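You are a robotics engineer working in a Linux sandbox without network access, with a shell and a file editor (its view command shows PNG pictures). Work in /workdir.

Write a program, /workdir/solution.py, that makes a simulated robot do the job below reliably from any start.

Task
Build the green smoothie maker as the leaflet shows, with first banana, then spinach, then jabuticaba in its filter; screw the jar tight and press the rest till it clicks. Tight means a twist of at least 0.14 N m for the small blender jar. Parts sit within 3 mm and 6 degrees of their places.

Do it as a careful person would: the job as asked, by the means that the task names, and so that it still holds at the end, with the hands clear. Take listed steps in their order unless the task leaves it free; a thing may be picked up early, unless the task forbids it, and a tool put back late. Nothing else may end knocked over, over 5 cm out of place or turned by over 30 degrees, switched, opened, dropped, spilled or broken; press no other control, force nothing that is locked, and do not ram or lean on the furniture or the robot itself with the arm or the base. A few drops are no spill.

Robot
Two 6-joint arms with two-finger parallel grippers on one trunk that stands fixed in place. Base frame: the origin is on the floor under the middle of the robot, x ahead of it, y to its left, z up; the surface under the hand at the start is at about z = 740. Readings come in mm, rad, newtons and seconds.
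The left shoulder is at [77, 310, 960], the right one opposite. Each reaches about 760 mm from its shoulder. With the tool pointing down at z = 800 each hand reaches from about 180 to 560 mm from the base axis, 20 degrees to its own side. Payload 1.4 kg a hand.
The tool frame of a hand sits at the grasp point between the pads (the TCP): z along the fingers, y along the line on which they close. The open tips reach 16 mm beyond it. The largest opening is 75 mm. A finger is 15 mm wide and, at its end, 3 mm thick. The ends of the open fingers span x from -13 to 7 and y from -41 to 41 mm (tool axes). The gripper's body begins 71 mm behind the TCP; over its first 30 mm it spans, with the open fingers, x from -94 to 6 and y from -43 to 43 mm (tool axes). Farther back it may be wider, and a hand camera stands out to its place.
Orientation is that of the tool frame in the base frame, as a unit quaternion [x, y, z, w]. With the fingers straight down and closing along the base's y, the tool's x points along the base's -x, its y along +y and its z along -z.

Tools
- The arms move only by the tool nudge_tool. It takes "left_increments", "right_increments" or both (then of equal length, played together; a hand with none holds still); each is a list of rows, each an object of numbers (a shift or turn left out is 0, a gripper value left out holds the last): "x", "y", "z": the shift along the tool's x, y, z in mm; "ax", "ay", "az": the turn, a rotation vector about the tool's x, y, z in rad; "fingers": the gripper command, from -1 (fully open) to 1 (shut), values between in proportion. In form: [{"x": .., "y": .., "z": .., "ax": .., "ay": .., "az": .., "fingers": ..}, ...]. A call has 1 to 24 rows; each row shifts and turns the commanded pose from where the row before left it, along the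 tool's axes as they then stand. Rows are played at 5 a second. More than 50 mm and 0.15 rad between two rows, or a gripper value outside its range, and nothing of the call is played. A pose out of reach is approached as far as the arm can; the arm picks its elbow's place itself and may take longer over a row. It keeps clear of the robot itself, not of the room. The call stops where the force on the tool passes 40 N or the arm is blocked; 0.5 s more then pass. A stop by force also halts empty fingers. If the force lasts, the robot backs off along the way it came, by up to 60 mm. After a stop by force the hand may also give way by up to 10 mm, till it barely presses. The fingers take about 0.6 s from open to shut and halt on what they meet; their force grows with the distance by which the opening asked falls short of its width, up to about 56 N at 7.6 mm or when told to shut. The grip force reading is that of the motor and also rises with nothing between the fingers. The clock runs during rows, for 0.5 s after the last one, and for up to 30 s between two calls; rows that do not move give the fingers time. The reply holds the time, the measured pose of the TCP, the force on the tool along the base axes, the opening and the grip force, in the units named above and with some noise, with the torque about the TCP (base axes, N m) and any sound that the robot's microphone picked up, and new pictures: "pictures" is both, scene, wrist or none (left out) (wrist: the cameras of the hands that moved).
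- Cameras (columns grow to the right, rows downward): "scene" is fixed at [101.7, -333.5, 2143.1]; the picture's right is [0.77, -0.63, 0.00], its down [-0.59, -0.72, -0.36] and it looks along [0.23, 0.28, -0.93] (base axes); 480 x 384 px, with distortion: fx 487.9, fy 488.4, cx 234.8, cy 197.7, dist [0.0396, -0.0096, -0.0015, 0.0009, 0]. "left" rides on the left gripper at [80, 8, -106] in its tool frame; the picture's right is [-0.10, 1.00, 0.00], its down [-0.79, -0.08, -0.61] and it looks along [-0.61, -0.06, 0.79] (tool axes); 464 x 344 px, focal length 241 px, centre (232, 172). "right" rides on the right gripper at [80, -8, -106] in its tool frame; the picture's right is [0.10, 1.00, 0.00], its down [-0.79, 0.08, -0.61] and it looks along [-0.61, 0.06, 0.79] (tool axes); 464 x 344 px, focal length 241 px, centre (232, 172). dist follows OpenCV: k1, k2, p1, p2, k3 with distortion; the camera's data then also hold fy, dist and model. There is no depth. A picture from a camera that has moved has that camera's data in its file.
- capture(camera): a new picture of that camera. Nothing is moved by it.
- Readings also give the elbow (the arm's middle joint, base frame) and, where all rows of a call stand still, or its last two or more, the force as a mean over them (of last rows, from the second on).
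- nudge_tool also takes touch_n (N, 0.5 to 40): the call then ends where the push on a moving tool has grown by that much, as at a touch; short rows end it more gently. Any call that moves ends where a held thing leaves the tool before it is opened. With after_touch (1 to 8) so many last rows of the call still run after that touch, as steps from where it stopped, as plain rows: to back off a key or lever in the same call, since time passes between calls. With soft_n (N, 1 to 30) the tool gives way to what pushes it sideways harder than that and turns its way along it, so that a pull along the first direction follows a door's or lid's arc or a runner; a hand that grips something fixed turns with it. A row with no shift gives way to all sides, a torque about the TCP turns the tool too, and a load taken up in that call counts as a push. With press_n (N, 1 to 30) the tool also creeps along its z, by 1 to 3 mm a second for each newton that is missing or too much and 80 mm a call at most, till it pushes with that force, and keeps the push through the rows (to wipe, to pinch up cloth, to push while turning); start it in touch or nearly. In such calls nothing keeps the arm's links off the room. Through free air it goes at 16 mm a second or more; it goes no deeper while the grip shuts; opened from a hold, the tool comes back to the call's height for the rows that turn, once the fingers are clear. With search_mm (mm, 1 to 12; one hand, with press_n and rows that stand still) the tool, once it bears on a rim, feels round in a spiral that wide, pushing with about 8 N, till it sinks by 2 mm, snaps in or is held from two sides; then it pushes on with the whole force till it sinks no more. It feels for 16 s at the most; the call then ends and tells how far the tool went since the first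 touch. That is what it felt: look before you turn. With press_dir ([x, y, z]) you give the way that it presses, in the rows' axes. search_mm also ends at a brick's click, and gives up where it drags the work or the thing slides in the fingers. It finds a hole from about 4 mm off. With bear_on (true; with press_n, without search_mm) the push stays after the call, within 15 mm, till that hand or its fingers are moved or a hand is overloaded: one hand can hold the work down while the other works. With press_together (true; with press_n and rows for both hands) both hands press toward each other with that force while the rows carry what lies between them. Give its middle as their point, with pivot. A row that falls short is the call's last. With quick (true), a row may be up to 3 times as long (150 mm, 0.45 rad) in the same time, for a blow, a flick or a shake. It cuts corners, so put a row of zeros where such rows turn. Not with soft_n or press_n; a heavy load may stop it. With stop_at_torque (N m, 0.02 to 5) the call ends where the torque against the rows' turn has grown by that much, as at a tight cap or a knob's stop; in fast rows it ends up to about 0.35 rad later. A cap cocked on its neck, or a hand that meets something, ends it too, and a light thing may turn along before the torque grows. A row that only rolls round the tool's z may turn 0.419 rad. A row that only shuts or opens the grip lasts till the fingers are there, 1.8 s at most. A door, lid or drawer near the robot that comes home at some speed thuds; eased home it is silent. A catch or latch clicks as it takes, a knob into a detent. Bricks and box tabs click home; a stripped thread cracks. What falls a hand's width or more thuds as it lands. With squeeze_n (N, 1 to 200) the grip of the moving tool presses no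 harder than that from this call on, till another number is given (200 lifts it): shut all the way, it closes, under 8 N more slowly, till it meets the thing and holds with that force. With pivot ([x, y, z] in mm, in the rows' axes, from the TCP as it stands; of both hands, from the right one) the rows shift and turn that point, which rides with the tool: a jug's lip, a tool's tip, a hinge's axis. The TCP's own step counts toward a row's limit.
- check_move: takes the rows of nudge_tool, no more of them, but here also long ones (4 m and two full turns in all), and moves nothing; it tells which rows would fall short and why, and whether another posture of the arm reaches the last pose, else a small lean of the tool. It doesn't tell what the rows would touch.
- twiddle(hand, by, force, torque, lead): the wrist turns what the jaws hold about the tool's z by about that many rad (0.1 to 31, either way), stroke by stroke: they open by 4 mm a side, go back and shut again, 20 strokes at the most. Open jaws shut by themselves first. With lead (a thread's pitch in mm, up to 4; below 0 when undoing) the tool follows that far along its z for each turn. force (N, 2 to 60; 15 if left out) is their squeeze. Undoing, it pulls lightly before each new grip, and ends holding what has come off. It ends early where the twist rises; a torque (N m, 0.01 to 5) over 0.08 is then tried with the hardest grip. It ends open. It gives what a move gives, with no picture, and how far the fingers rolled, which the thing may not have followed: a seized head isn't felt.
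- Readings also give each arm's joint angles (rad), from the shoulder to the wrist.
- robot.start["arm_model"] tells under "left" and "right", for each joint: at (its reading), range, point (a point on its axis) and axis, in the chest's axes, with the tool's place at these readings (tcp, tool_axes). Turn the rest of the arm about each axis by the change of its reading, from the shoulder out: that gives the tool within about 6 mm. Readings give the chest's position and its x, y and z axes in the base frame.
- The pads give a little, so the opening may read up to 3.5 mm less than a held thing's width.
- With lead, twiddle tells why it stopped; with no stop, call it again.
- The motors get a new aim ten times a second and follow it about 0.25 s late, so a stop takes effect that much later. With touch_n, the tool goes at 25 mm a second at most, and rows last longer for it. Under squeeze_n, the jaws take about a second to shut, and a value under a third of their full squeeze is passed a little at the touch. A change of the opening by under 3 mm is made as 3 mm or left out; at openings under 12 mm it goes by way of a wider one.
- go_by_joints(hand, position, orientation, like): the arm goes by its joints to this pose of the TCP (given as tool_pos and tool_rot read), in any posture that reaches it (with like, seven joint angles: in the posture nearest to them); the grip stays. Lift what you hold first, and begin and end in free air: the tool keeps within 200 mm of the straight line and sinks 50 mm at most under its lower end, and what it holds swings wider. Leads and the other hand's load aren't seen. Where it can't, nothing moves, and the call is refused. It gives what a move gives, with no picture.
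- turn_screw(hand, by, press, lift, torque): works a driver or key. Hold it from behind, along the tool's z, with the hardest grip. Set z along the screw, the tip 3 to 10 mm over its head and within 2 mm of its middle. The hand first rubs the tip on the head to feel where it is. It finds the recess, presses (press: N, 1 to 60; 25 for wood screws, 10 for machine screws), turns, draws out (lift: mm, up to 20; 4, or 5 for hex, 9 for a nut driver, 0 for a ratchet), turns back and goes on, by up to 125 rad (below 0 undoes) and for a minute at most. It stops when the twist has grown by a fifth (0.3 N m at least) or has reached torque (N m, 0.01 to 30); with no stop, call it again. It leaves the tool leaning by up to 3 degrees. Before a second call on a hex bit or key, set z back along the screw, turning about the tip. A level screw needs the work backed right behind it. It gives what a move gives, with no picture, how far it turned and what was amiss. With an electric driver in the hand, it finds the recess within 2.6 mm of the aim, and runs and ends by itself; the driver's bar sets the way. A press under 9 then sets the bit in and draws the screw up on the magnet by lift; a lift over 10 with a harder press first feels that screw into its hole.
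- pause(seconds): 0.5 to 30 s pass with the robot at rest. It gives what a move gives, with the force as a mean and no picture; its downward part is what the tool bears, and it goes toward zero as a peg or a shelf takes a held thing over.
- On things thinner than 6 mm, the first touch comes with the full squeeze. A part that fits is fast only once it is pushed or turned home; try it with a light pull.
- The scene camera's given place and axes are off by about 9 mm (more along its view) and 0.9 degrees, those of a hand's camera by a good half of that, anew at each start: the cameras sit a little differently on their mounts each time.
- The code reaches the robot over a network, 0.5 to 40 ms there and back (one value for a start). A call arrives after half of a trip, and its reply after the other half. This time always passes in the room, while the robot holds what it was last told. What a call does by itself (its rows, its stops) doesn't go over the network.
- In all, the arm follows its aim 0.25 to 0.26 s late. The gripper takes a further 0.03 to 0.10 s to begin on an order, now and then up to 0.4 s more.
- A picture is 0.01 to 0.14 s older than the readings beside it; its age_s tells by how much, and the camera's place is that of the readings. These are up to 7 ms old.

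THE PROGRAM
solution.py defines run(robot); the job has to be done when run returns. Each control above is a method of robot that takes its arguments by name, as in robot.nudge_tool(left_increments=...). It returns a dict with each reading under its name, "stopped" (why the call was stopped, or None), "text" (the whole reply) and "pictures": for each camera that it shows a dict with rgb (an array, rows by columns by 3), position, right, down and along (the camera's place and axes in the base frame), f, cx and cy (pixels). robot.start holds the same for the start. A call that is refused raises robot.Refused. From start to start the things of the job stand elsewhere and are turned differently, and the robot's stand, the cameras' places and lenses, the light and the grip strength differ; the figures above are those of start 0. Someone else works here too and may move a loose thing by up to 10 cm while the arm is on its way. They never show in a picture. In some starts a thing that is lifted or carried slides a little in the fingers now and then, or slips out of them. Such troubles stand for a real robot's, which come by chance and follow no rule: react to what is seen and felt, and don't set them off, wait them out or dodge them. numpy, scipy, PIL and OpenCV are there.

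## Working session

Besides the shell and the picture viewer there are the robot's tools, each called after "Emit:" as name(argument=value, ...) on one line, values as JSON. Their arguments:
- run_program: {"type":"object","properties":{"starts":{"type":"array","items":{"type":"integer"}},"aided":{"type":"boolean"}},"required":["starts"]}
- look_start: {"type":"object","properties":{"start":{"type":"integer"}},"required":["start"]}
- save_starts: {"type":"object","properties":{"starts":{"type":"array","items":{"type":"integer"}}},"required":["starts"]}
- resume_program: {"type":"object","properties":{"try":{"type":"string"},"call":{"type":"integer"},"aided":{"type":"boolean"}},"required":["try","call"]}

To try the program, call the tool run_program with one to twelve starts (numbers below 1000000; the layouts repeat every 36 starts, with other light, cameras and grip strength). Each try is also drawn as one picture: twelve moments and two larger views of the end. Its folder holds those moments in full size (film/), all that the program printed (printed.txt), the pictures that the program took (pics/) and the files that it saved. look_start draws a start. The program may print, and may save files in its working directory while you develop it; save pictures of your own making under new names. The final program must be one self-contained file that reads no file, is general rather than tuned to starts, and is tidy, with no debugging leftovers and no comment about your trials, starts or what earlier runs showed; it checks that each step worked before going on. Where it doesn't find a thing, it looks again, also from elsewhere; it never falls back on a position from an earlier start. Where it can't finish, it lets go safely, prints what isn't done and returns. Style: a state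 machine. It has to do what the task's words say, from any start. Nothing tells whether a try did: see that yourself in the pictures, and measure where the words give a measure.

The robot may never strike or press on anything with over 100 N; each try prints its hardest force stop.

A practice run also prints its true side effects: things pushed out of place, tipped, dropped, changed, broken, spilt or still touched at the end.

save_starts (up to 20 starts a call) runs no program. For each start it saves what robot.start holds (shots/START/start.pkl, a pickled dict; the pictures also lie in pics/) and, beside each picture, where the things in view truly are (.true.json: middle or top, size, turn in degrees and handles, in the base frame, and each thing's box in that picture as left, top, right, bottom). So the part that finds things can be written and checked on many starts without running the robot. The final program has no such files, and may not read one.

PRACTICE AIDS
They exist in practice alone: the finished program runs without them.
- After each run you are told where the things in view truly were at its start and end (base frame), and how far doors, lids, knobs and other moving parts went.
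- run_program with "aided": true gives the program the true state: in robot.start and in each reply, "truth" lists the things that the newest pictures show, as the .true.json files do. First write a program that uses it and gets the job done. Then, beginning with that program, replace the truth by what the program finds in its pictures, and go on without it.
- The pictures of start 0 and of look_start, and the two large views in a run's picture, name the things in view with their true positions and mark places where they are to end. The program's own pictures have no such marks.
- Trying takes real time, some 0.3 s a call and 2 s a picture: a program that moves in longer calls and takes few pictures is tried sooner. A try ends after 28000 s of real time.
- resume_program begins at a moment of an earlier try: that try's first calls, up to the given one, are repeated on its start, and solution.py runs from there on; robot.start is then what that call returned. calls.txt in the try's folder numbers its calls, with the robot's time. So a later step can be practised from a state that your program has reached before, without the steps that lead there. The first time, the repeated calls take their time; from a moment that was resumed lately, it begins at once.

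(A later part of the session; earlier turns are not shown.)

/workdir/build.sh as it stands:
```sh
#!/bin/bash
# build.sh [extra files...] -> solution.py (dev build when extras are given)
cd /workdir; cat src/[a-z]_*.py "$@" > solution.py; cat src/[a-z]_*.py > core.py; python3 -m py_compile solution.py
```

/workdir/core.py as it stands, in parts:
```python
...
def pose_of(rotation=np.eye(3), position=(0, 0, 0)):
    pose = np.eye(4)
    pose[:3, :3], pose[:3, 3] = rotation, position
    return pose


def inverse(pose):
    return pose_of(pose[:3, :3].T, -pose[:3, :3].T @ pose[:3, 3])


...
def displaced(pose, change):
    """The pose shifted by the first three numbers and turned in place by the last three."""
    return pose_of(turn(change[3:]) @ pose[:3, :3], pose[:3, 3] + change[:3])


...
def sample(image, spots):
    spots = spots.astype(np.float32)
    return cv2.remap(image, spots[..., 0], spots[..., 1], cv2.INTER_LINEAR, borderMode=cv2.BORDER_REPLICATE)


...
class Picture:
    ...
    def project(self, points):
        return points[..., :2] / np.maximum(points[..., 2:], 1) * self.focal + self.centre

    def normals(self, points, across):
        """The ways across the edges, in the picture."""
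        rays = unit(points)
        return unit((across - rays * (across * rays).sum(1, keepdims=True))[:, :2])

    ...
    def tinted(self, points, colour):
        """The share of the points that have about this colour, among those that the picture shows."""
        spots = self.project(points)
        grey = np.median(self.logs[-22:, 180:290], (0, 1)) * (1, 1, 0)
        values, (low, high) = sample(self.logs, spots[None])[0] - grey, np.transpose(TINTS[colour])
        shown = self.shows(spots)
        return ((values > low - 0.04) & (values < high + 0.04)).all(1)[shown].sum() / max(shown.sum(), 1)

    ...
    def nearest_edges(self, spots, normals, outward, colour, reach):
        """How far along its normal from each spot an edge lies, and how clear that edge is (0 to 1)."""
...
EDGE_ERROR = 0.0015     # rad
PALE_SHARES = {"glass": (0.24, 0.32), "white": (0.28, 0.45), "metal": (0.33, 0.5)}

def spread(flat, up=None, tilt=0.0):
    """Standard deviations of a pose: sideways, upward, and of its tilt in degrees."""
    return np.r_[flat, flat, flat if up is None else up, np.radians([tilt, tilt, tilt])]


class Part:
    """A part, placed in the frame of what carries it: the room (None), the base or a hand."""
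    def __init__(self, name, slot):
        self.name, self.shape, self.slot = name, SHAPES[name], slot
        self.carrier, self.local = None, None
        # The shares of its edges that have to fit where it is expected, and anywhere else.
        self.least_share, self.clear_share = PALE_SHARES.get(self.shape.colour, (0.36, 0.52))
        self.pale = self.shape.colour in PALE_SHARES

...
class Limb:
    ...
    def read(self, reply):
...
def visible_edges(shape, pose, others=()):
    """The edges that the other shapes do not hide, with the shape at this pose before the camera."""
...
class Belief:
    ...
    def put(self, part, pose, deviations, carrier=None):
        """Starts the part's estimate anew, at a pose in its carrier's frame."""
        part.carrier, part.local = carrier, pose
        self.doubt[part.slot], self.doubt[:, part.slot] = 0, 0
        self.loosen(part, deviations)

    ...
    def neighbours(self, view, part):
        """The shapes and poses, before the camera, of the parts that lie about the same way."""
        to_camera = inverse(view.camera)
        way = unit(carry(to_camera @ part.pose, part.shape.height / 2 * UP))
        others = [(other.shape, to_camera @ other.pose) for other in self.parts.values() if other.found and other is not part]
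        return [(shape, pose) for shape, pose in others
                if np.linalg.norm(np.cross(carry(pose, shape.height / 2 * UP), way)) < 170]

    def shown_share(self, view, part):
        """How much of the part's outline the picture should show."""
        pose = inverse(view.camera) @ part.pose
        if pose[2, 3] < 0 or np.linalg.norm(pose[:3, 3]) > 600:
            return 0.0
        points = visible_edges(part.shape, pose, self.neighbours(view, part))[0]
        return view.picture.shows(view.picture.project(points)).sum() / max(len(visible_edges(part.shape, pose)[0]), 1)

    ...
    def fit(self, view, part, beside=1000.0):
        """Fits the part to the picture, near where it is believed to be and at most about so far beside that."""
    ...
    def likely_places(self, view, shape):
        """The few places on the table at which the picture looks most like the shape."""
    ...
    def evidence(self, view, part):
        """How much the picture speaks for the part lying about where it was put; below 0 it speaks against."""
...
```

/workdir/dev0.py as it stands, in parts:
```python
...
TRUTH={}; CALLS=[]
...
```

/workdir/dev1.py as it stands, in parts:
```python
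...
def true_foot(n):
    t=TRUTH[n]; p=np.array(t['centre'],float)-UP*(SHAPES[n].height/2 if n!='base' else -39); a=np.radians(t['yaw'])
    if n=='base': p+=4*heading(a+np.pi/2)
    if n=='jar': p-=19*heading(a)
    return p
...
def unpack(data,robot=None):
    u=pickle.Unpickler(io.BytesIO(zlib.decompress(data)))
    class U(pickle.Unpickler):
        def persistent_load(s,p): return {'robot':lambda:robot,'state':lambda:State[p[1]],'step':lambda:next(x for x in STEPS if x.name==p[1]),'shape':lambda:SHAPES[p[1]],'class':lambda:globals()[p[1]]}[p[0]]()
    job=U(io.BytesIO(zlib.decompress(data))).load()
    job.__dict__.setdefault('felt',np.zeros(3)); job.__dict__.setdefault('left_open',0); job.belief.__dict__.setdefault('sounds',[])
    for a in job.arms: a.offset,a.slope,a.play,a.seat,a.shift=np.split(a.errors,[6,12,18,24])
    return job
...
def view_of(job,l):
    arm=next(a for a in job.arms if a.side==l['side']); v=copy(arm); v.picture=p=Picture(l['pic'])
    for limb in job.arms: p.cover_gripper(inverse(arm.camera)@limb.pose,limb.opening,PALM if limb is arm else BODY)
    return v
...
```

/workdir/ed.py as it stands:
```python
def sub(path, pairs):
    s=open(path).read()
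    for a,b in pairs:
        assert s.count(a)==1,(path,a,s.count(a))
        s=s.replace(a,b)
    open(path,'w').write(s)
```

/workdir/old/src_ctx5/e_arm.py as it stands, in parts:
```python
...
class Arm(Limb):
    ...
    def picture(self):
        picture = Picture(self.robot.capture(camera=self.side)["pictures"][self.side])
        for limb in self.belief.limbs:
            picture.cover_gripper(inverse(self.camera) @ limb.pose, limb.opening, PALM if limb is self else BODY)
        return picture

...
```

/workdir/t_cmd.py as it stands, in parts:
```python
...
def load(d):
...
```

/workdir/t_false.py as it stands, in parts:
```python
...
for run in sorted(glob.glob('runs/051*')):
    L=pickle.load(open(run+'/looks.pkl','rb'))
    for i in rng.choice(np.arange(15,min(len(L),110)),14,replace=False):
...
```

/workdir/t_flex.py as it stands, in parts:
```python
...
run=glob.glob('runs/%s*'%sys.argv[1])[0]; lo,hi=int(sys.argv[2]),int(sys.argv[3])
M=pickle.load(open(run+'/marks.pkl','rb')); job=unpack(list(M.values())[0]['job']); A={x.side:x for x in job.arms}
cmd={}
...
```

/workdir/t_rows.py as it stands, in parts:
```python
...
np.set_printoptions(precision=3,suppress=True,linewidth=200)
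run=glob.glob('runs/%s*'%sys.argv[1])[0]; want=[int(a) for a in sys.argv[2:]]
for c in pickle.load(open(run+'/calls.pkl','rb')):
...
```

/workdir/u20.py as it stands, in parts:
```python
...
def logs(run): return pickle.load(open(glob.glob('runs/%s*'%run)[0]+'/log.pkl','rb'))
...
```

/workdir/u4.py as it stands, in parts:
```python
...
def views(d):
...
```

```bash
cd /workdir && awk '/^== LOCATE banana/{on=1} /^== CARRY banana/{exit} on' runs/051_start22/log.txt | cut -c1-230; grep -B6 "robot's body" runs/051_start22/log.txt | cut -c1-250 | tail -12; grep -B3 "from this posture" runs/051_start21/log.txt | cut -c1-300
```

```text
== LOCATE banana #549 t887 try0
 look156 #552 r: base 0.67(4) coll 0.50
 look157 #555 l: base 0.65 lid 0.72
locate: the banana is not where it was
== SEEK banana #555 t896 try1
 look158 #558 l: base 0.64 lid 0.76
  search banana 1 False
 look159 #561 l: base 0.64
  search banana 1 False
 look160 #565 l: base 0.68 lid 0.69(2)
  search banana 1 False
 look161 #568 l: base 0.61 lid 0.65
  search banana 1 False
  search banana 4 False
 look162 #571 l: lid 0.58(2)
  search banana 1 False
 look163 #574 l: base 0.62 lid 0.61
  search banana 1 False
 look164 #577 l: base 0.60 lid 0.70
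  search banana 1 False
 look165 #580 l: base 0.68 lid 0.71
  search banana 1 False
 look166 #583 r: jabu 0.78(2) spin 0.88 cap 0.62(2)
  search banana 1 False
 look167 #586 r: cap 0.61
  search banana 1 False
 look168 #589 r: base 0.68 lid 0.59
  search banana 1 False
 look169 #592 r: cap 0.65
  search banana 1 False
  search banana 12 False
 look170 #595 l: lid 0.61
  search banana 1 False
 look171 #598 l: base 0.63 lid 0.71
  search banana 1 False
 look172 #601 l:
  search banana 1 False
 look173 #604 l: base 0.54 lid 0.65
  search banana 1 False
 look174 #607 r: cap 0.52(2)
  search banana 1 True err [-0.5 0.1 -0.3] 
== LOCATE banana #607 t989 try1
 look175 #610 l: base 0.58 coll 0.60
 look176 #613 r: jabu 0.68 spin 0.69 -bana 0.33 cap 0.54
locate: the banana is not where it was
== SEEK banana #613 t997 try2
 look177 #616 r: jabu 0.67(2) spin 0.65
  search banana 1 True err [1.7 2.7 1.1] 
== LOCATE banana #616 t1000 try2
 look178 #617 l: base 0.62 coll 0.62
 look179 #620 r: spin 0.64 bana 0.64 cap 0.60
== GRASP banana #620 t1004 try2
  grip swing -0.50 pitch 58 aside 0 place swing -0.00
  banana est [333.7 -234.2 748.7] tilt 0.1 | err [1.7 2.8 0.7] true tilt 0 yaw -82
  #622 t1012 r f [0.3 0.3 1.1] w 46.6 gf 0.0 | right hand out of reach, approached as far as the arm can: row 3 (row 3: the arm would meet the robot's body; short by 3.0 mm and 0.0 rad)
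grasp: the right arm fell short: row 3 (row 3: the arm would meet the robot's body; short by 3.0 mm and 0.0 rad)
== RECOVER banana #622 t1012 try3
== LOCATE banana #622 t1012 try3
 look180 #623 l: base 0.60 coll 0.61
 look181 #626 r: jabu 0.75 spin 0.63 bana 0.68(2) base 0.69(2)
== GRASP banana #626 t1015 try3
  grip swing 0.50 pitch 56 aside 0 place swing -0.00
  banana est [334.7 -233.6 747.4] tilt 0.1 | err [2.7 3.4 -0.6] true tilt 0 yaw -82
 look182 #630 r: bana 0.66(3)
 look183 #633 r: bana 0.44
 look184 #635 r: bana 0.51
  settle [-0.6 0.3 3.4] -> [-0.8 0.6 0.2] 1
  #637 t1038 r {'squeeze_n': 3.5} f [-0.4 -0.6 0.7] w 26.6 gf 7.3 | 
 look185 #640 r: bana 0.76
  in hand [28.9 0.1 30.1] axis [-47.7 -0.3 -31.8]
  banana est [334.8 -233.9 784.6] tilt 0.1 | err [2.8 2.1 0.6] true tilt 0 yaw -82
== LOCATE banana #616 t1000 try2
 look178 #617 l: base 0.62 coll 0.62
 look179 #620 r: spin 0.64 bana 0.64 cap 0.60
== GRASP banana #620 t1004 try2
  grip swing -0.50 pitch 58 aside 0 place swing -0.00
  banana est [333.7 -234.2 748.7] tilt 0.1 | err [1.7 2.8 0.7] true tilt 0 yaw -82
  #622 t1012 r f [0.3 0.3 1.1] w 46.6 gf 0.0 | right hand out of reach, approached as far as the arm can: row 3 (row 3: the arm would meet the robot's body; short by 3.0 mm and 0.0 rad)
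grasp: the right arm fell short: row 3 (row 3: the arm would meet the robot's body; short by 3.0 mm and 0.0 rad)
  settle [-1.7 -2.7 3.3] -> [0.4 0.6 -0.9] 5
  #660 t989 r {'squeeze_n': 7} f [-3.1 -2.  0.8] w 3.3 gf 6.6 | 
  #661 t990 r {'squeeze_n': 200} f [-0.3 -1.  0.9] w 2.7 gf 52.4 |  tw-0.03 tw0.13 tw0.15 tw0.14 tw0.12 tw0.12 tw0.30 tw0.22 tw0.18 tw0.33 tw0.30 tw0.76 tw0.99
  #677 t1022 r f [1.2 0.6 1.5] w 23.7 gf 0.0 | right hand out of reach, approached as far as the arm can: row 1 (row 1: the arm can't take that pose from this posture; short by 0.0 mm and 0.087 rad)
tighten: the right arm fell short: row 1 (row 1: the arm can't take that pose from this posture; short by 0.0 mm and 0.087 rad)
```

```bash
cd /workdir && awk '/^== LOCATE clutch/{exit} 1' runs/051_start22/log.txt | cut -c1-330; grep -n "WRONG" runs/051*/log.txt | cut -c1-150; python3 show3.py 051_start22 1,2,166,176 banana
```

```text
== SURVEY clutch #0 t0 try0
 look0 #3 l:
 look1 #6 r:
 look2 #8 l:
  search pad 1 True err [-10.5  8.7 -0.1] 
  search gasket 1 True err [0.7 8. -0. ] 
  search clutch 1 True err [1.5 -1.3 0.5] 
  search collar 1 True err [-9.7 15.6 -0.1] 
 look3 #11 l: pad 0.79(8) gask 0.72 coll 0.69
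  search base 1 True err [0.7 3.9 0. ] 
  search lid 1 True err [-3.4 5.6 0.5] 
 look4 #14 l: base 0.67 lid 0.62
 look5 #17 l: pad 0.62(4) gask 0.53(2) base 0.59(2) coll 0.78 lid 0.64
 look6 #19 r: base 0.62(27)
  search jabuticaba 1 True err [1.6 4.7 0.3] 
  search spinach 1 True err [0.7 2.3 0.4] 
 look7 #22 r:
 look8 #25 r: gask 0.57(6) base 0.74(6) lid 0.51(2)
 look9 #28 r: base 0.71(7)
  search banana 8 False
  search filter 8 True err [3.5 2.9 0.7] 
  search jar 8 True err [1. 6.2 0.5] 
  search cap 8 True err [4.2 4.1 -0.3] 
  search impeller 8 True err [-6.7 5.4 0. ] 
 look10 #31 l: pad 0.66 gask 0.61 clut 0.79 coll 0.76 lid 0.57
  search banana 1 True err [275.5 346.1  0. ] WRONG
  base [-2 6 0] clut [-6 3 0] pad [-7 6 1] coll [-6 7 0] impe [-7 6 0] gask [-5 6 0] jar [1 7 1] filt [5 4 1] bana [275 346  0] spin [2 3 0] jabu [3 4 0] lid [-5 7 0] cap [4 4 0]
runs/051_start22/log.txt:26:  search banana 1 True err [275.5 346.1  0. ] WRONGTraceback (most recent call last):
  File "/workdir/show3.py", line 13, in <module>
    pts=visible_edges(part.shape,inverse(v.camera)@part.pose,job.belief.neighbours(v,part))[0]; u=v.picture.project(pts); u=u[v.picture.shows(u)]
                                                   ^^^^^^^^^
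  File "<string>", line 456, in pose
ValueError: matmul: Input operand 1 does not have enough dimensions (has 0, gufunc core with signature (n?,k),(k,m?)->(n?,m?) requires 1)
```

View /workdir/v.png

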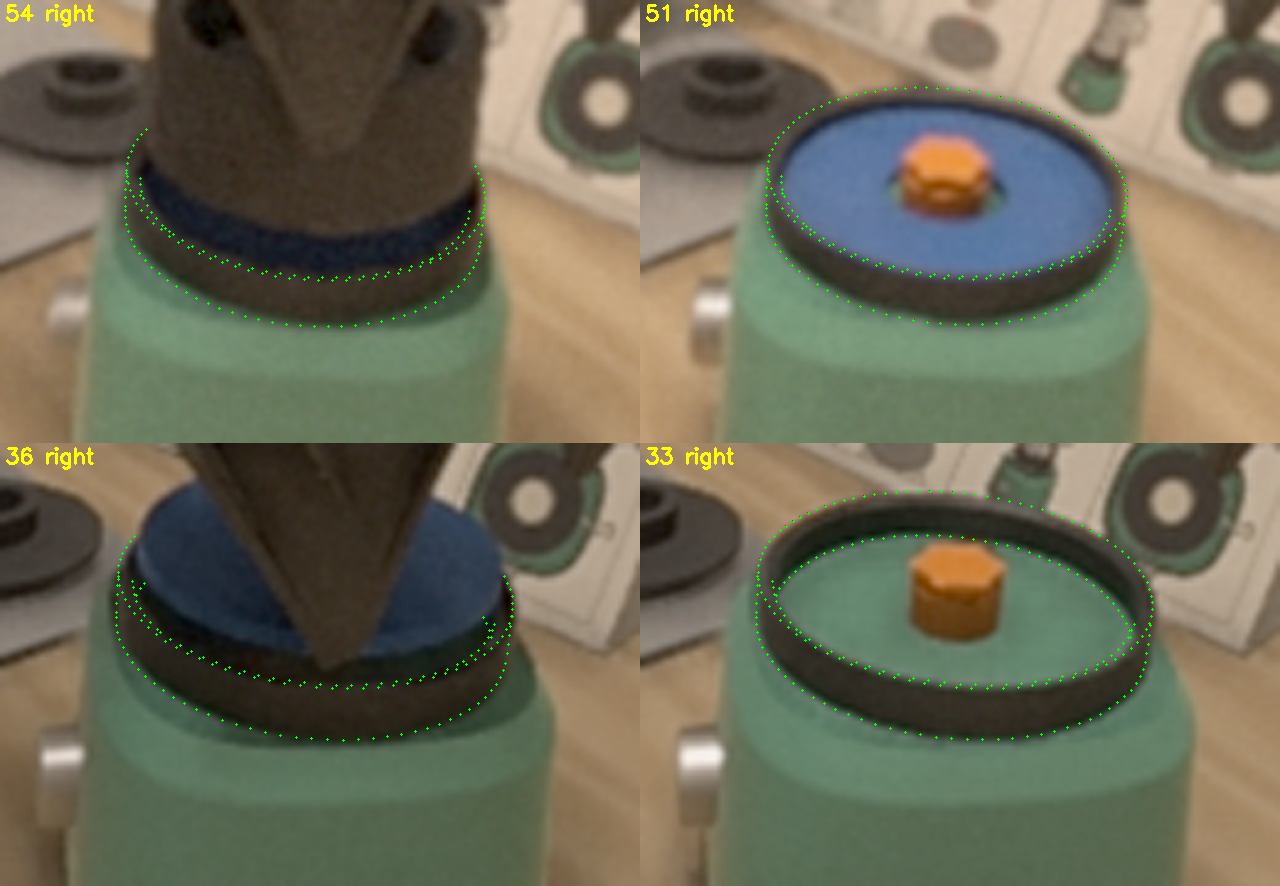

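```bash
cd /workdir && python3 show3.py 051_start22 6,10,166,176 "" && sed -n 1,180p src/c_vision.py | sed -n 1,130p
```

```text
# ---------------------------------------------------------------- pictures

# One finger's outline as its camera sees it: tool x, distance from the gripping face, tool z.
FINGER = np.array([(-47.1, 1.4, -38), (-31.7, 0.8, -18), (-14.5, -0.2, 2), (-2.8, -0.3, 14.5), (6.9, 0, 15.2),
                   (7.5, 2.3, 15), (7.9, 4.7, 0), (7.9, 6.9, -12), (8.3, 10.5, -22), (8.4, 18, -40)])
FINGER_ROOT = np.array([(8, 28, -66), (8, -2, -66), (-70, -2, -66)])
PALM = np.array([(8, -70, -57), (8, 70, -57), (8, 70, -100), (8, -70, -100)])
BODY = np.array(list(product((8, -80), (-45, 45), (-66, -170))))

# Weights on log(red / green), log(blue / green) and log(brightness): a clear border of the colour is a step of 1.
HUES = {"black": (0, 0, -2.5), "blue": (-2, 2, 0), "red": (2.5, 0, 0), "orange": (2, -2, 0), "yellow": (-5, -7, 0),
        "green": (-3, -2, -0.5), "purple": (2.5, 2.5, -0.5), "white": (-7, 7, 0), "glass": (-9, 9, 0), "bare": (2.5, 0, 0)}

# The ranges of the same three values within each colour, the first two counted from the grey of the gripper.
TINTS = {"black": ((-0.35, 0.15), (-0.25, 0.25), (0, 4.45)), "blue": ((-0.8, -0.2), (0.25, 0.9), (0, 6)),
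         "red": ((0.6, 1.3), (-0.35, 0.25), (0, 6)), "orange": ((0.3, 0.7), (-1.1, -0.4), (0, 6)),
         "yellow": ((-0.08, 0.22), (-0.6, -0.22), (4.2, 6)), "green": ((-0.5, -0.13), (-0.8, -0.3), (0, 4.6)),
         "purple": ((0.13, 0.45), (0, 0.35), (0, 4.5)), "white": ((-0.2, 0.12), (-0.17, 0.25), (4.3, 6)),
         "metal": ((-0.2, 0.12), (-0.17, 0.25), (4.2, 6)), "glass": ((-0.15, 0.1), (-0.22, 0.1), (4.5, 6))}


def sample(image, spots):
    spots = spots.astype(np.float32)
    return cv2.remap(image, spots[..., 0], spots[..., 1], cv2.INTER_LINEAR, borderMode=cv2.BORDER_REPLICATE)


def blurred(image, width):
    return cv2.GaussianBlur(image, (0, 0), width)


def gradient(image):
    return [cv2.Sobel(image, cv2.CV_32F, 1 - k, k) / 8 for k in (0, 1)]


def peak_offsets(steps, strength, score):
    """Per row, where the strength peaks at the best-scored step, between the steps."""
    rows, best = np.arange(len(score)), score[:, 1:-1].argmax(1) + 1
    before, at, after = (strength[rows, best + k] for k in (-1, 0, 1))
    between = np.clip(0.5 * (before - after) / np.minimum(before - 2 * at + after, -1e-6), -0.5, 0.5)
    return steps[best] + between * (steps[1] - steps[0]), best


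class Picture:
    """A hand camera's picture, prepared for finding edges. Points are given in the camera's frame."""

    def __init__(self, data):
        self.focal, self.centre = data["f"], np.array([data["cx"], data["cy"]])
        axes = Rotation.from_matrix(np.array([data["right"], data["down"], data["along"]]).T).as_matrix()
        self.given_pose = pose_of(axes, data["position"])
        self.rgb = blurred(data["rgb"].astype(np.float32), 0.6)
        self.rgb *= 120 / np.percentile(self.rgb[:200].mean(2), 70)
        logs = np.log(blurred(self.rgb, 0.7) + 8)
        self.logs = np.dstack([logs[..., 0] - logs[..., 1], logs[..., 2] - logs[..., 1], logs.max(2)])
        self.covered = np.zeros(self.rgb.shape[:2], bool)
        self.fields = {}

    def project(self, points):
        return points[..., :2] / np.maximum(points[..., 2:], 1) * self.focal + self.centre

    def normals(self, points, across):
        """The ways across the edges, in the picture."""
        rays = unit(points)
        return unit((across - rays * (across * rays).sum(1, keepdims=True))[:, :2])

    def slopes(self, points, normals, about=0):
        """How each point's picture moves along its normal with a shift, and with a turn about a point."""
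        push = np.c_[normals, -(normals * points[:, :2]).sum(1) / points[:, 2]] * self.focal / points[:, 2:]
        return np.c_[push, np.cross(points - about, push)]

    def shows(self, spots):
        """Which spots lie in the picture and beside the gripper."""
        height, width = self.covered.shape
        column, row = np.clip(spots[..., 0], 0, width - 1), np.clip(spots[..., 1], 0, height - 1)
        inside = (column > 2) & (column < width - 3) & (row > 2) & (row < height - 3)
        return inside & ~self.covered[row.astype(int), column.astype(int)]

    def cover_gripper(self, pose, opening, body):
        """Leaves out what a gripper at this pose before the camera hides."""
        mask = np.zeros(self.covered.shape, np.uint8)
        pieces = [body]
        for sign in (1, -1):
            for piece in (FINGER[1:8], np.vstack([FINGER[[0, 1, 7, 8, 9]], FINGER_ROOT])):
                pieces.append((piece + (0, opening / 2, 0)) * (1, sign, 1))
        for piece in pieces:
            corners = carry(pose, piece)
            if corners[:, 2].min() > 15:
                cv2.fillConvexPoly(mask, cv2.convexHull(self.project(corners).round().astype(np.int32)), 1)
        self.covered |= cv2.dilate(mask, np.ones((7, 7), np.uint8)) > 0

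    def hue(self, colour):
        return self.logs @ np.float32(HUES[colour])

    def tinted(self, points, colour):
        """The share of the points that have about this colour, among those that the picture shows."""
        spots = self.project(points)
        grey = np.median(self.logs[-22:, 180:290], (0, 1)) * (1, 1, 0)
        values, (low, high) = sample(self.logs, spots[None])[0] - grey, np.transpose(TINTS[colour])
        shown = self.shows(spots)
        return ((values > low - 0.04) & (values < high + 0.04)).all(1)[shown].sum() / max(shown.sum(), 1)

    def darkening(self, earlier, points):
        """By what share the blue light from these points has dropped since an earlier picture from the same place."""
        drop = np.log((earlier.rgb[..., 2] + 8) / (self.rgb[..., 2] + 8))
        return sample(drop, self.project(points)[None]).mean() - np.median(drop[:200])

    def field(self, colour):
        """Per pixel, the way out of the colour; without a colour, the way across any edge, at twice its angle."""
        if colour not in self.fields:
            if colour:
                field = -3.2 * np.dstack(gradient(blurred(self.hue(colour), 0.7)))
            else:
                right, down = gradient(np.sqrt(self.rgb + 4))
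                field = np.dstack([(right ** 2 - down ** 2).sum(2), 2 * (right * down).sum(2)]) / 0.15
            field = field / np.sqrt(0.25 + (field ** 2).sum(2, keepdims=True))
            self.fields[colour] = blurred(field * ~self.covered[..., None], 0.9)
        return self.fields[colour]

    def match(self, spots, normals, outward, colour):
        """How well edges with these normals lie at each set of spots, from 0 to about 1."""
        doubled = np.c_[normals[:, 0] ** 2 - normals[:, 1] ** 2, 2 * normals[:, 0] * normals[:, 1]]
        shown = self.shows(spots)
        total = 0.5 * ((sample(self.field(None), spots) * doubled).sum(2) * shown).sum(1)
        if outward.any():
            along = (sample(self.field(colour), spots[:, outward]) * normals[outward]).sum(2)
            total += (along * shown[:, outward]).sum(1)
        weights = 0.5 + outward
        return total / (0.7 * shown @ weights + 0.3 * weights.sum())
```

View /workdir/v.png

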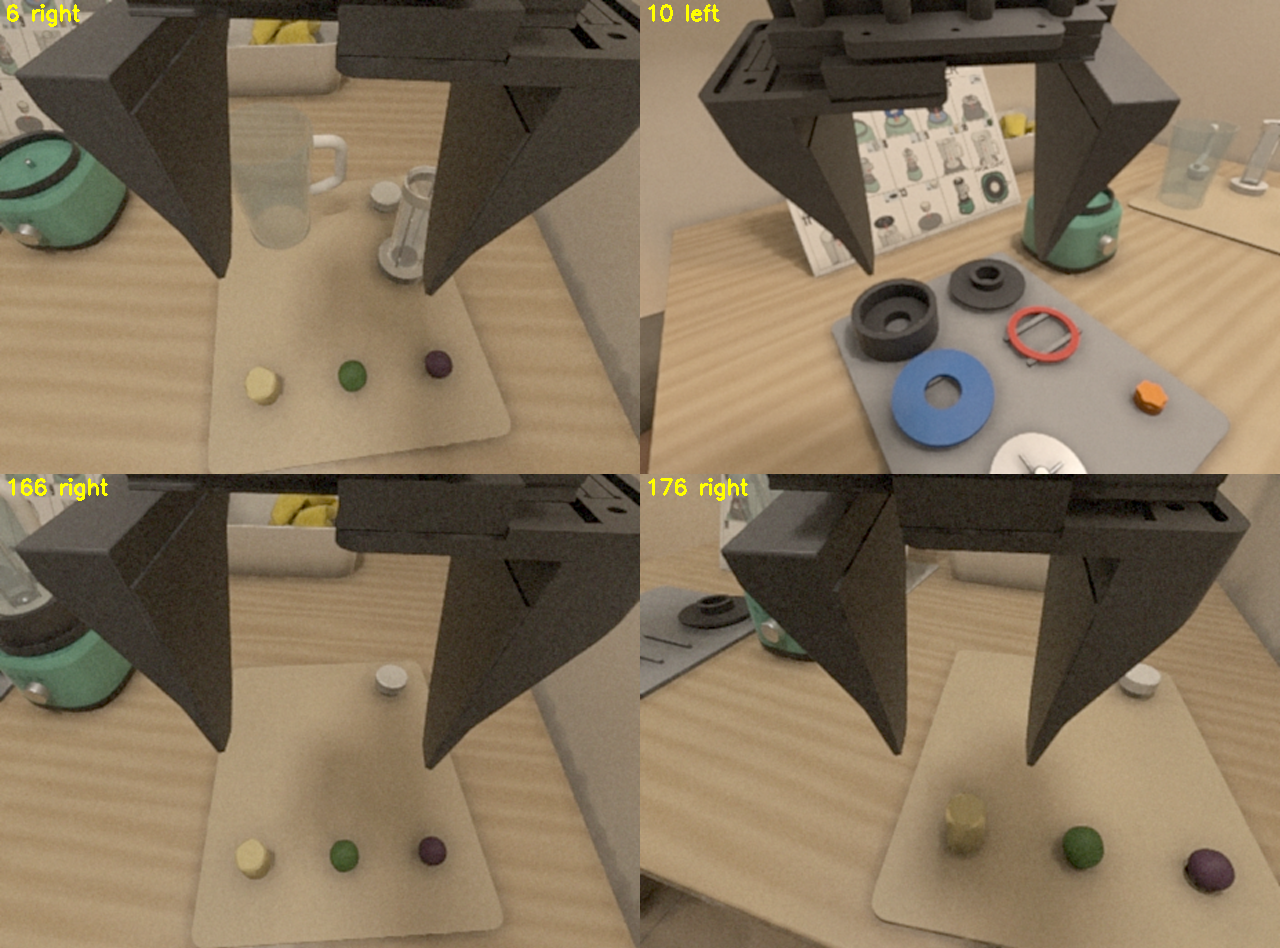

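```bash
cd /workdir && cat > t_ban.py <<'EOF'
import sys,pickle,glob,numpy as np
exec(open('core.py').read()+open('dev1.py').read())
P=__builtins__.print
np.set_printoptions(precision=2)
run=glob.glob('runs/%s*'%sys.argv[1])[0]; L=pickle.load(open(run+'/looks.pkl','rb'))
for i in map(int,sys.argv[2].split(',')):
    l=L[i]; job=unpack(l['job']); v=view_of(job,l); B=job.belief; p=job.parts['banana']; TRUTH.update(l['truth']); t=true_foot('banana')
    pl=B.likely_places(v,p.shape); out=[]
    for q in pl+[t]:
        B.put(p,pose_of(position=q),spread(100,.7,.3)); s=B.fit(v,p,beside=15); pose=displaced(inverse(v.camera)@p.pose,s.change); pts,ac,_=visible_edges(p.shape,pose,B.neighbours(v,p))
        u=v.picture.project(pts-2.5*ac); grey=np.median(v.picture.logs[-22:,180:290],(0,1))*(1,1,0); ins=np.median(sample(v.picture.logs,u[None])[0]-grey,0); outs=np.median(sample(v.picture.logs,v.picture.project(pts+6*ac)[None])[0]-grey,0)
        P(i,(q-t)[:2].round(),'shown %.2f share %.2f tint %.2f'%(B.shown_share(v,p),s.share,v.picture.tinted(pts-2.5*ac,'yellow')),'in',ins,'out',outs)
EOF
python3 t_ban.py 051_start22 6,10,166,176,179; sed -n 130,160p src/c_vision.py
```

```text
6 [ 0. -5.] shown 1.00 share 0.46 tint 1.00 in [ 0.02 -0.28  5.2 ] out [ 0.05 -0.1   5.04]
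6 [ 20. -89.] shown 1.00 share 0.96 tint 0.00 in [-0.26 -0.49  4.09] out [ 0.05 -0.1   4.94]
6 [ 20. -87.] shown 1.00 share 0.96 tint 0.00 in [-0.26 -0.49  4.1 ] out [ 0.05 -0.1   4.94]
6 [322. -37.] shown 1.00 share 0.38 tint 0.10 in [ 0.07 -0.14  5.03] out [-0.02  0.01  5.  ]
6 [0. 0.] shown 1.00 share 0.47 tint 1.00 in [ 0.02 -0.28  5.2 ] out [ 0.05 -0.1   5.04]
10 [110. 489.] shown 0.83 share 0.26 tint 0.00 in [-0.01  0.03  4.72] out [ 0.38 -0.01  4.84]
10 [262. 363.] shown 0.46 share 0.58 tint 0.47 in [-0.13 -0.22  4.22] out [ 0.09 -0.22  4.52]

    def nearest_edges(self, spots, normals, outward, colour, reach):
        """How far along its normal from each spot an edge lies, and how clear that edge is (0 to 1)."""
        steps = np.arange(-reach - 0.5, reach + 0.6, 0.5)
        beside = np.c_[-normals[:, 1], normals[:, 0]][:, None]

        def step_in(image, span):
            return sum(sign * sample(image, spots[:, None] + k * beside + normals[:, None] * (steps[:, None] - sign * span))
                       for k in (-1, 0, 1) for sign in (1, -1)) / 3

        strength = np.linalg.norm(step_in(self.rgb, 0.6), axis=-1) / 12
        level = sample(self.rgb, spots[:, None] + normals[:, None] * steps[:, None]).mean(2)
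        clear = np.clip((strength * np.sqrt(120 / (level + 10)) - 0.25) / 0.6, 0, 1)
        score = np.tanh(strength / 1.5)
        if outward.any():
            fall = step_in(self.hue(colour), 2.5 if colour == "glass" else 1.5)[outward]
            if colour == "glass":
                strength[outward], clear[outward], score[outward] = fall, 1, 1
            least = 0.6 if colour == "white" else 0
            clear[outward] *= np.clip((fall - 0.15) / 0.35, least, 1)
            score[outward] *= np.maximum(np.tanh(fall), least)
        clear *= (strength >= np.roll(strength, 1, 1)) & (strength > np.roll(strength, -1, 1))
        offsets, best = peak_offsets(steps, strength, score * (clear > 0) * np.exp(-0.5 * (steps / (0.7 * reach)) ** 2))
        return offsets, clear[np.arange(len(best)), best]


def fit_mount(pictures, mount, opening):
    """Where the camera truly sits on the tool, from the open fingers' outlines."""
    share = (np.arange(7)[:, None, None] + 0.5) / 7
    along = np.tile(np.diff(FINGER, axis=0), (7, 1))
    points = (FINGER[:-1] + share * np.diff(FINGER, axis=0)).reshape(-1, 3) + (0, opening / 2, 0)Traceback (most recent call last):
  File "/workdir/t_ban.py", line 11, in <module>
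    u=v.picture.project(pts-2.5*ac); grey=np.median(v.picture.logs[-22:,180:290],(0,1))*(1,1,0); ins=np.median(sample(v.picture.logs,u[None])[0]-grey,0); outs=np.median(sample(v.picture.logs,v.picture.project(pts+6*ac)[None])[0]-grey,0)
                                                                                                               ~~~~~~^^^^^^^^^^^^^^^^^^^^^^^^
  File "<string>", line 265, in sample
cv2.error: OpenCV(4.12.0) /io/opencv/modules/imgproc/src/imgwarp.cpp:1703: error: (-215:Assertion failed) !_map1.empty() in function 'remap'
```

```bash
cd /workdir && python3 - <<'EOF'
from ed import sub
sub('src/d_belief.py',[('''PALE_SHARES = {"glass": (0.24, 0.32), "white": (0.28, 0.45), "metal": (0.33, 0.5)}''','''PALE_SHARES = {"glass": (0.24, 0.32), "white": (0.28, 0.45), "metal": (0.33, 0.5), "yellow": (0.28, 0.42)}'''),
('''PALE_SHARES.get(self.shape.colour, (0.36, 0.52))''','''PALE_SHARES.get(self.shape.colour, (0.28 if name == "base" else 0.36, 0.52))''')])
EOF
./build.sh dev1.py; cat > t_surv.py <<'EOF'
import sys,pickle,glob,numpy as np
exec(open('core.py').read()+open('dev1.py').read())
P=__builtins__.print
np.set_printoptions(precision=2)
name=sys.argv[1]
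for run in sorted(sum([glob.glob('runs/%s*'%g) for g in sys.argv[2:]],[])):
    L=pickle.load(open(run+'/looks.pkl','rb')); M=pickle.load(open(run+'/marks.pkl','rb'))
    m=[v for k,v in M.items() if k[1]=='LOCATE clutch']
    if not m: continue
    job=unpack(m[0]['job']); B=job.belief; views=[]; TRUTH.update(m[0]['truth'])
    for l in [l for l in L[2:10] if l['call']<=m[0]['call']]:
        v=view_of(unpack(l['job']),l); v.errors[:]=next(a for a in job.arms if a.side==l['side']).errors; views.append(v)
    p=job.parts[name]; q=Part(name,p.slot); p.least_share,p.clear_share=q.least_share,q.clear_share; p.local=None; t=true_foot(name); res=[]
    others=[o for o in job.parts.values() if o.found and o is not p]
    for place in [pl for v in views for pl in B.likely_places(v,p.shape)]:
        if all(np.linalg.norm((o.foot-place)[:2])>0.7*(o.shape.radius+p.shape.radius) for o in others):
            B.put(p,pose_of(position=place),spread(100,.7,.3)); e=[B.evidence(v,p) for v in views]; res.append((sum(e),np.linalg.norm((place-t)[:2])<25,e))
    T=max([r for r in res if r[1]],default=(-9,0,[])); F=max([r for r in res if not r[1]],default=(-9,0,[]))
    P(run[5:],'true %.2f'%T[0],np.array([e for e in T[2] if e]),'false %.2f'%F[0],np.array([e for e in F[2] if e]))
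EOF
time python3 t_surv.py banana 040 043 051
```

```text
040_start0 true 0.23 [0.23] false 0.06 [-0.28  0.34]
040_start1 true 0.36 [0.36] false 0.00 []
040_start2 true 0.33 [0.33] false 0.00 []
040_start3 true 0.33 [0.33] false 0.00 []
040_start4 true 0.20 [0.2] false 0.06 [-0.28  0.34]
040_start5 true 0.18 [0.18] false 0.16 [0.16]
040_start6 true 0.14 [0.14] false 0.00 []
040_start7 true 0.23 [0.23] false 0.00 []
043_start10 true 0.27 [0.27] false 0.14 [ 0.29 -0.15]
043_start11 true 0.32 [0.32] false 0.00 []
043_start12 true 0.21 [0.21] false 0.00 []
043_start13 true 0.26 [0.26] false 0.00 []
043_start14 true 0.37 [0.37] false 0.00 []
043_start15 true 0.29 [0.29] false 0.00 []
051_start16 true 0.26 [0.26] false 0.00 []
051_start17 true 0.23 [0.23] false 0.00 []
051_start18 true 0.31 [0.31] false 0.00 []
051_start19 true 0.27 [0.27] false 0.00 []
051_start20 true 0.24 [0.24] false 0.00 []
051_start21 true 0.12 [0.12] false 0.00 []
051_start22 true 0.21 [0.21] false 0.00 []
051_start23 true 0.24 [0.24] false 0.29 [0.28 0.01]
real	1m21.909s
user	1m19.132s
sys	0m2.268s
```

```bash
cd /workdir && cat > t_ban2.py <<'EOF'
import sys,pickle,glob,numpy as np
exec(open('core.py').read()+open('dev1.py').read())
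P=__builtins__.print
np.set_printoptions(precision=2)
tiles=[]
def tile(v,B,p,l,txt):
    s=B.fit(v,p,beside=15); pose=displaced(inverse(v.camera)@p.pose,s.change); pts,ac,outw=visible_edges(p.shape,pose,B.neighbours(v,p)); pic=v.picture
    u=pic.project(pts); c=u.mean(0); n=pic.normals(pts,ac); off,clear=pic.nearest_edges(u,n,outw,'yellow',1.5)
    Mx=np.array([[5,0,128-5*c[0]],[0,5,128-5*c[1]]]); im=cv2.warpAffine((255*(l['pic']['rgb'][:,:,::-1]/255.)**.75).astype(np.uint8),Mx,(256,256),flags=cv2.INTER_CUBIC)
    for q,o,cl in zip(u,off,clear): cv2.circle(im,tuple((5*(q-c)+128).round().astype(int)),1,(0,255,0) if cl>.5 and abs(o)<.7 else (255,0,0) if cl>.5 else (0,0,255),-1)
    im=cv2.rotate(im,cv2.ROTATE_180).copy(); cv2.putText(im,txt+' %.2f t%.2f'%(s.share,pic.tinted(pts-2.5*ac,'yellow')),(3,14),0,.45,(0,0,0),1); tiles.append(im)
for g in sys.argv[1:]:
    run=glob.glob('runs/%s*'%g)[0]
    L=pickle.load(open(run+'/looks.pkl','rb')); M=pickle.load(open(run+'/marks.pkl','rb'))
    m=[v for k,v in M.items() if k[1]=='LOCATE clutch']; job=unpack(m[0]['job']); B=job.belief; views=[]; TRUTH.update(m[0]['truth']); ls=L[2:10]
    for l in ls:
        v=view_of(unpack(l['job']),l); v.errors[:]=next(a for a in job.arms if a.side==l['side']).errors; views.append(v)
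    p=job.parts['banana']; q=Part('banana',p.slot); p.least_share,p.clear_share=q.least_share,q.clear_share; p.local=None; t=true_foot('banana'); res=[]
    others=[o for o in job.parts.values() if o.found and o is not p]
    for place in [pl for v in views for pl in B.likely_places(v,p.shape)]:
        if all(np.linalg.norm((o.foot-place)[:2])>0.7*(o.shape.radius+p.shape.radius) for o in others):
            B.put(p,pose_of(position=place),spread(100,.7,.3)); e=[B.evidence(v,p) for v in views]; res.append((max(e),np.linalg.norm((place-t)[:2])<25,int(np.argmax(e)),place))
    for ok in (True,False):
        r=max([r for r in res if r[1]==ok],key=lambda r:r[0]); B.put(p,pose_of(position=r[3]),spread(100,.7,.3)); tile(views[r[2]],B,p,ls[r[2]],g[-2:]+' %d,%d'%tuple(r[3][:2]))
while len(tiles)%4: tiles.append(tiles[0]*0)
cv2.imwrite('v.png',np.vstack([np.hstack(tiles[i:i+4]) for i in range(0,len(tiles),4)]))
EOF
python3 t_ban2.py 040_start0 040_start4 040_start5 043_start10 051_start23 051_start21
```

```text
(no output)
```

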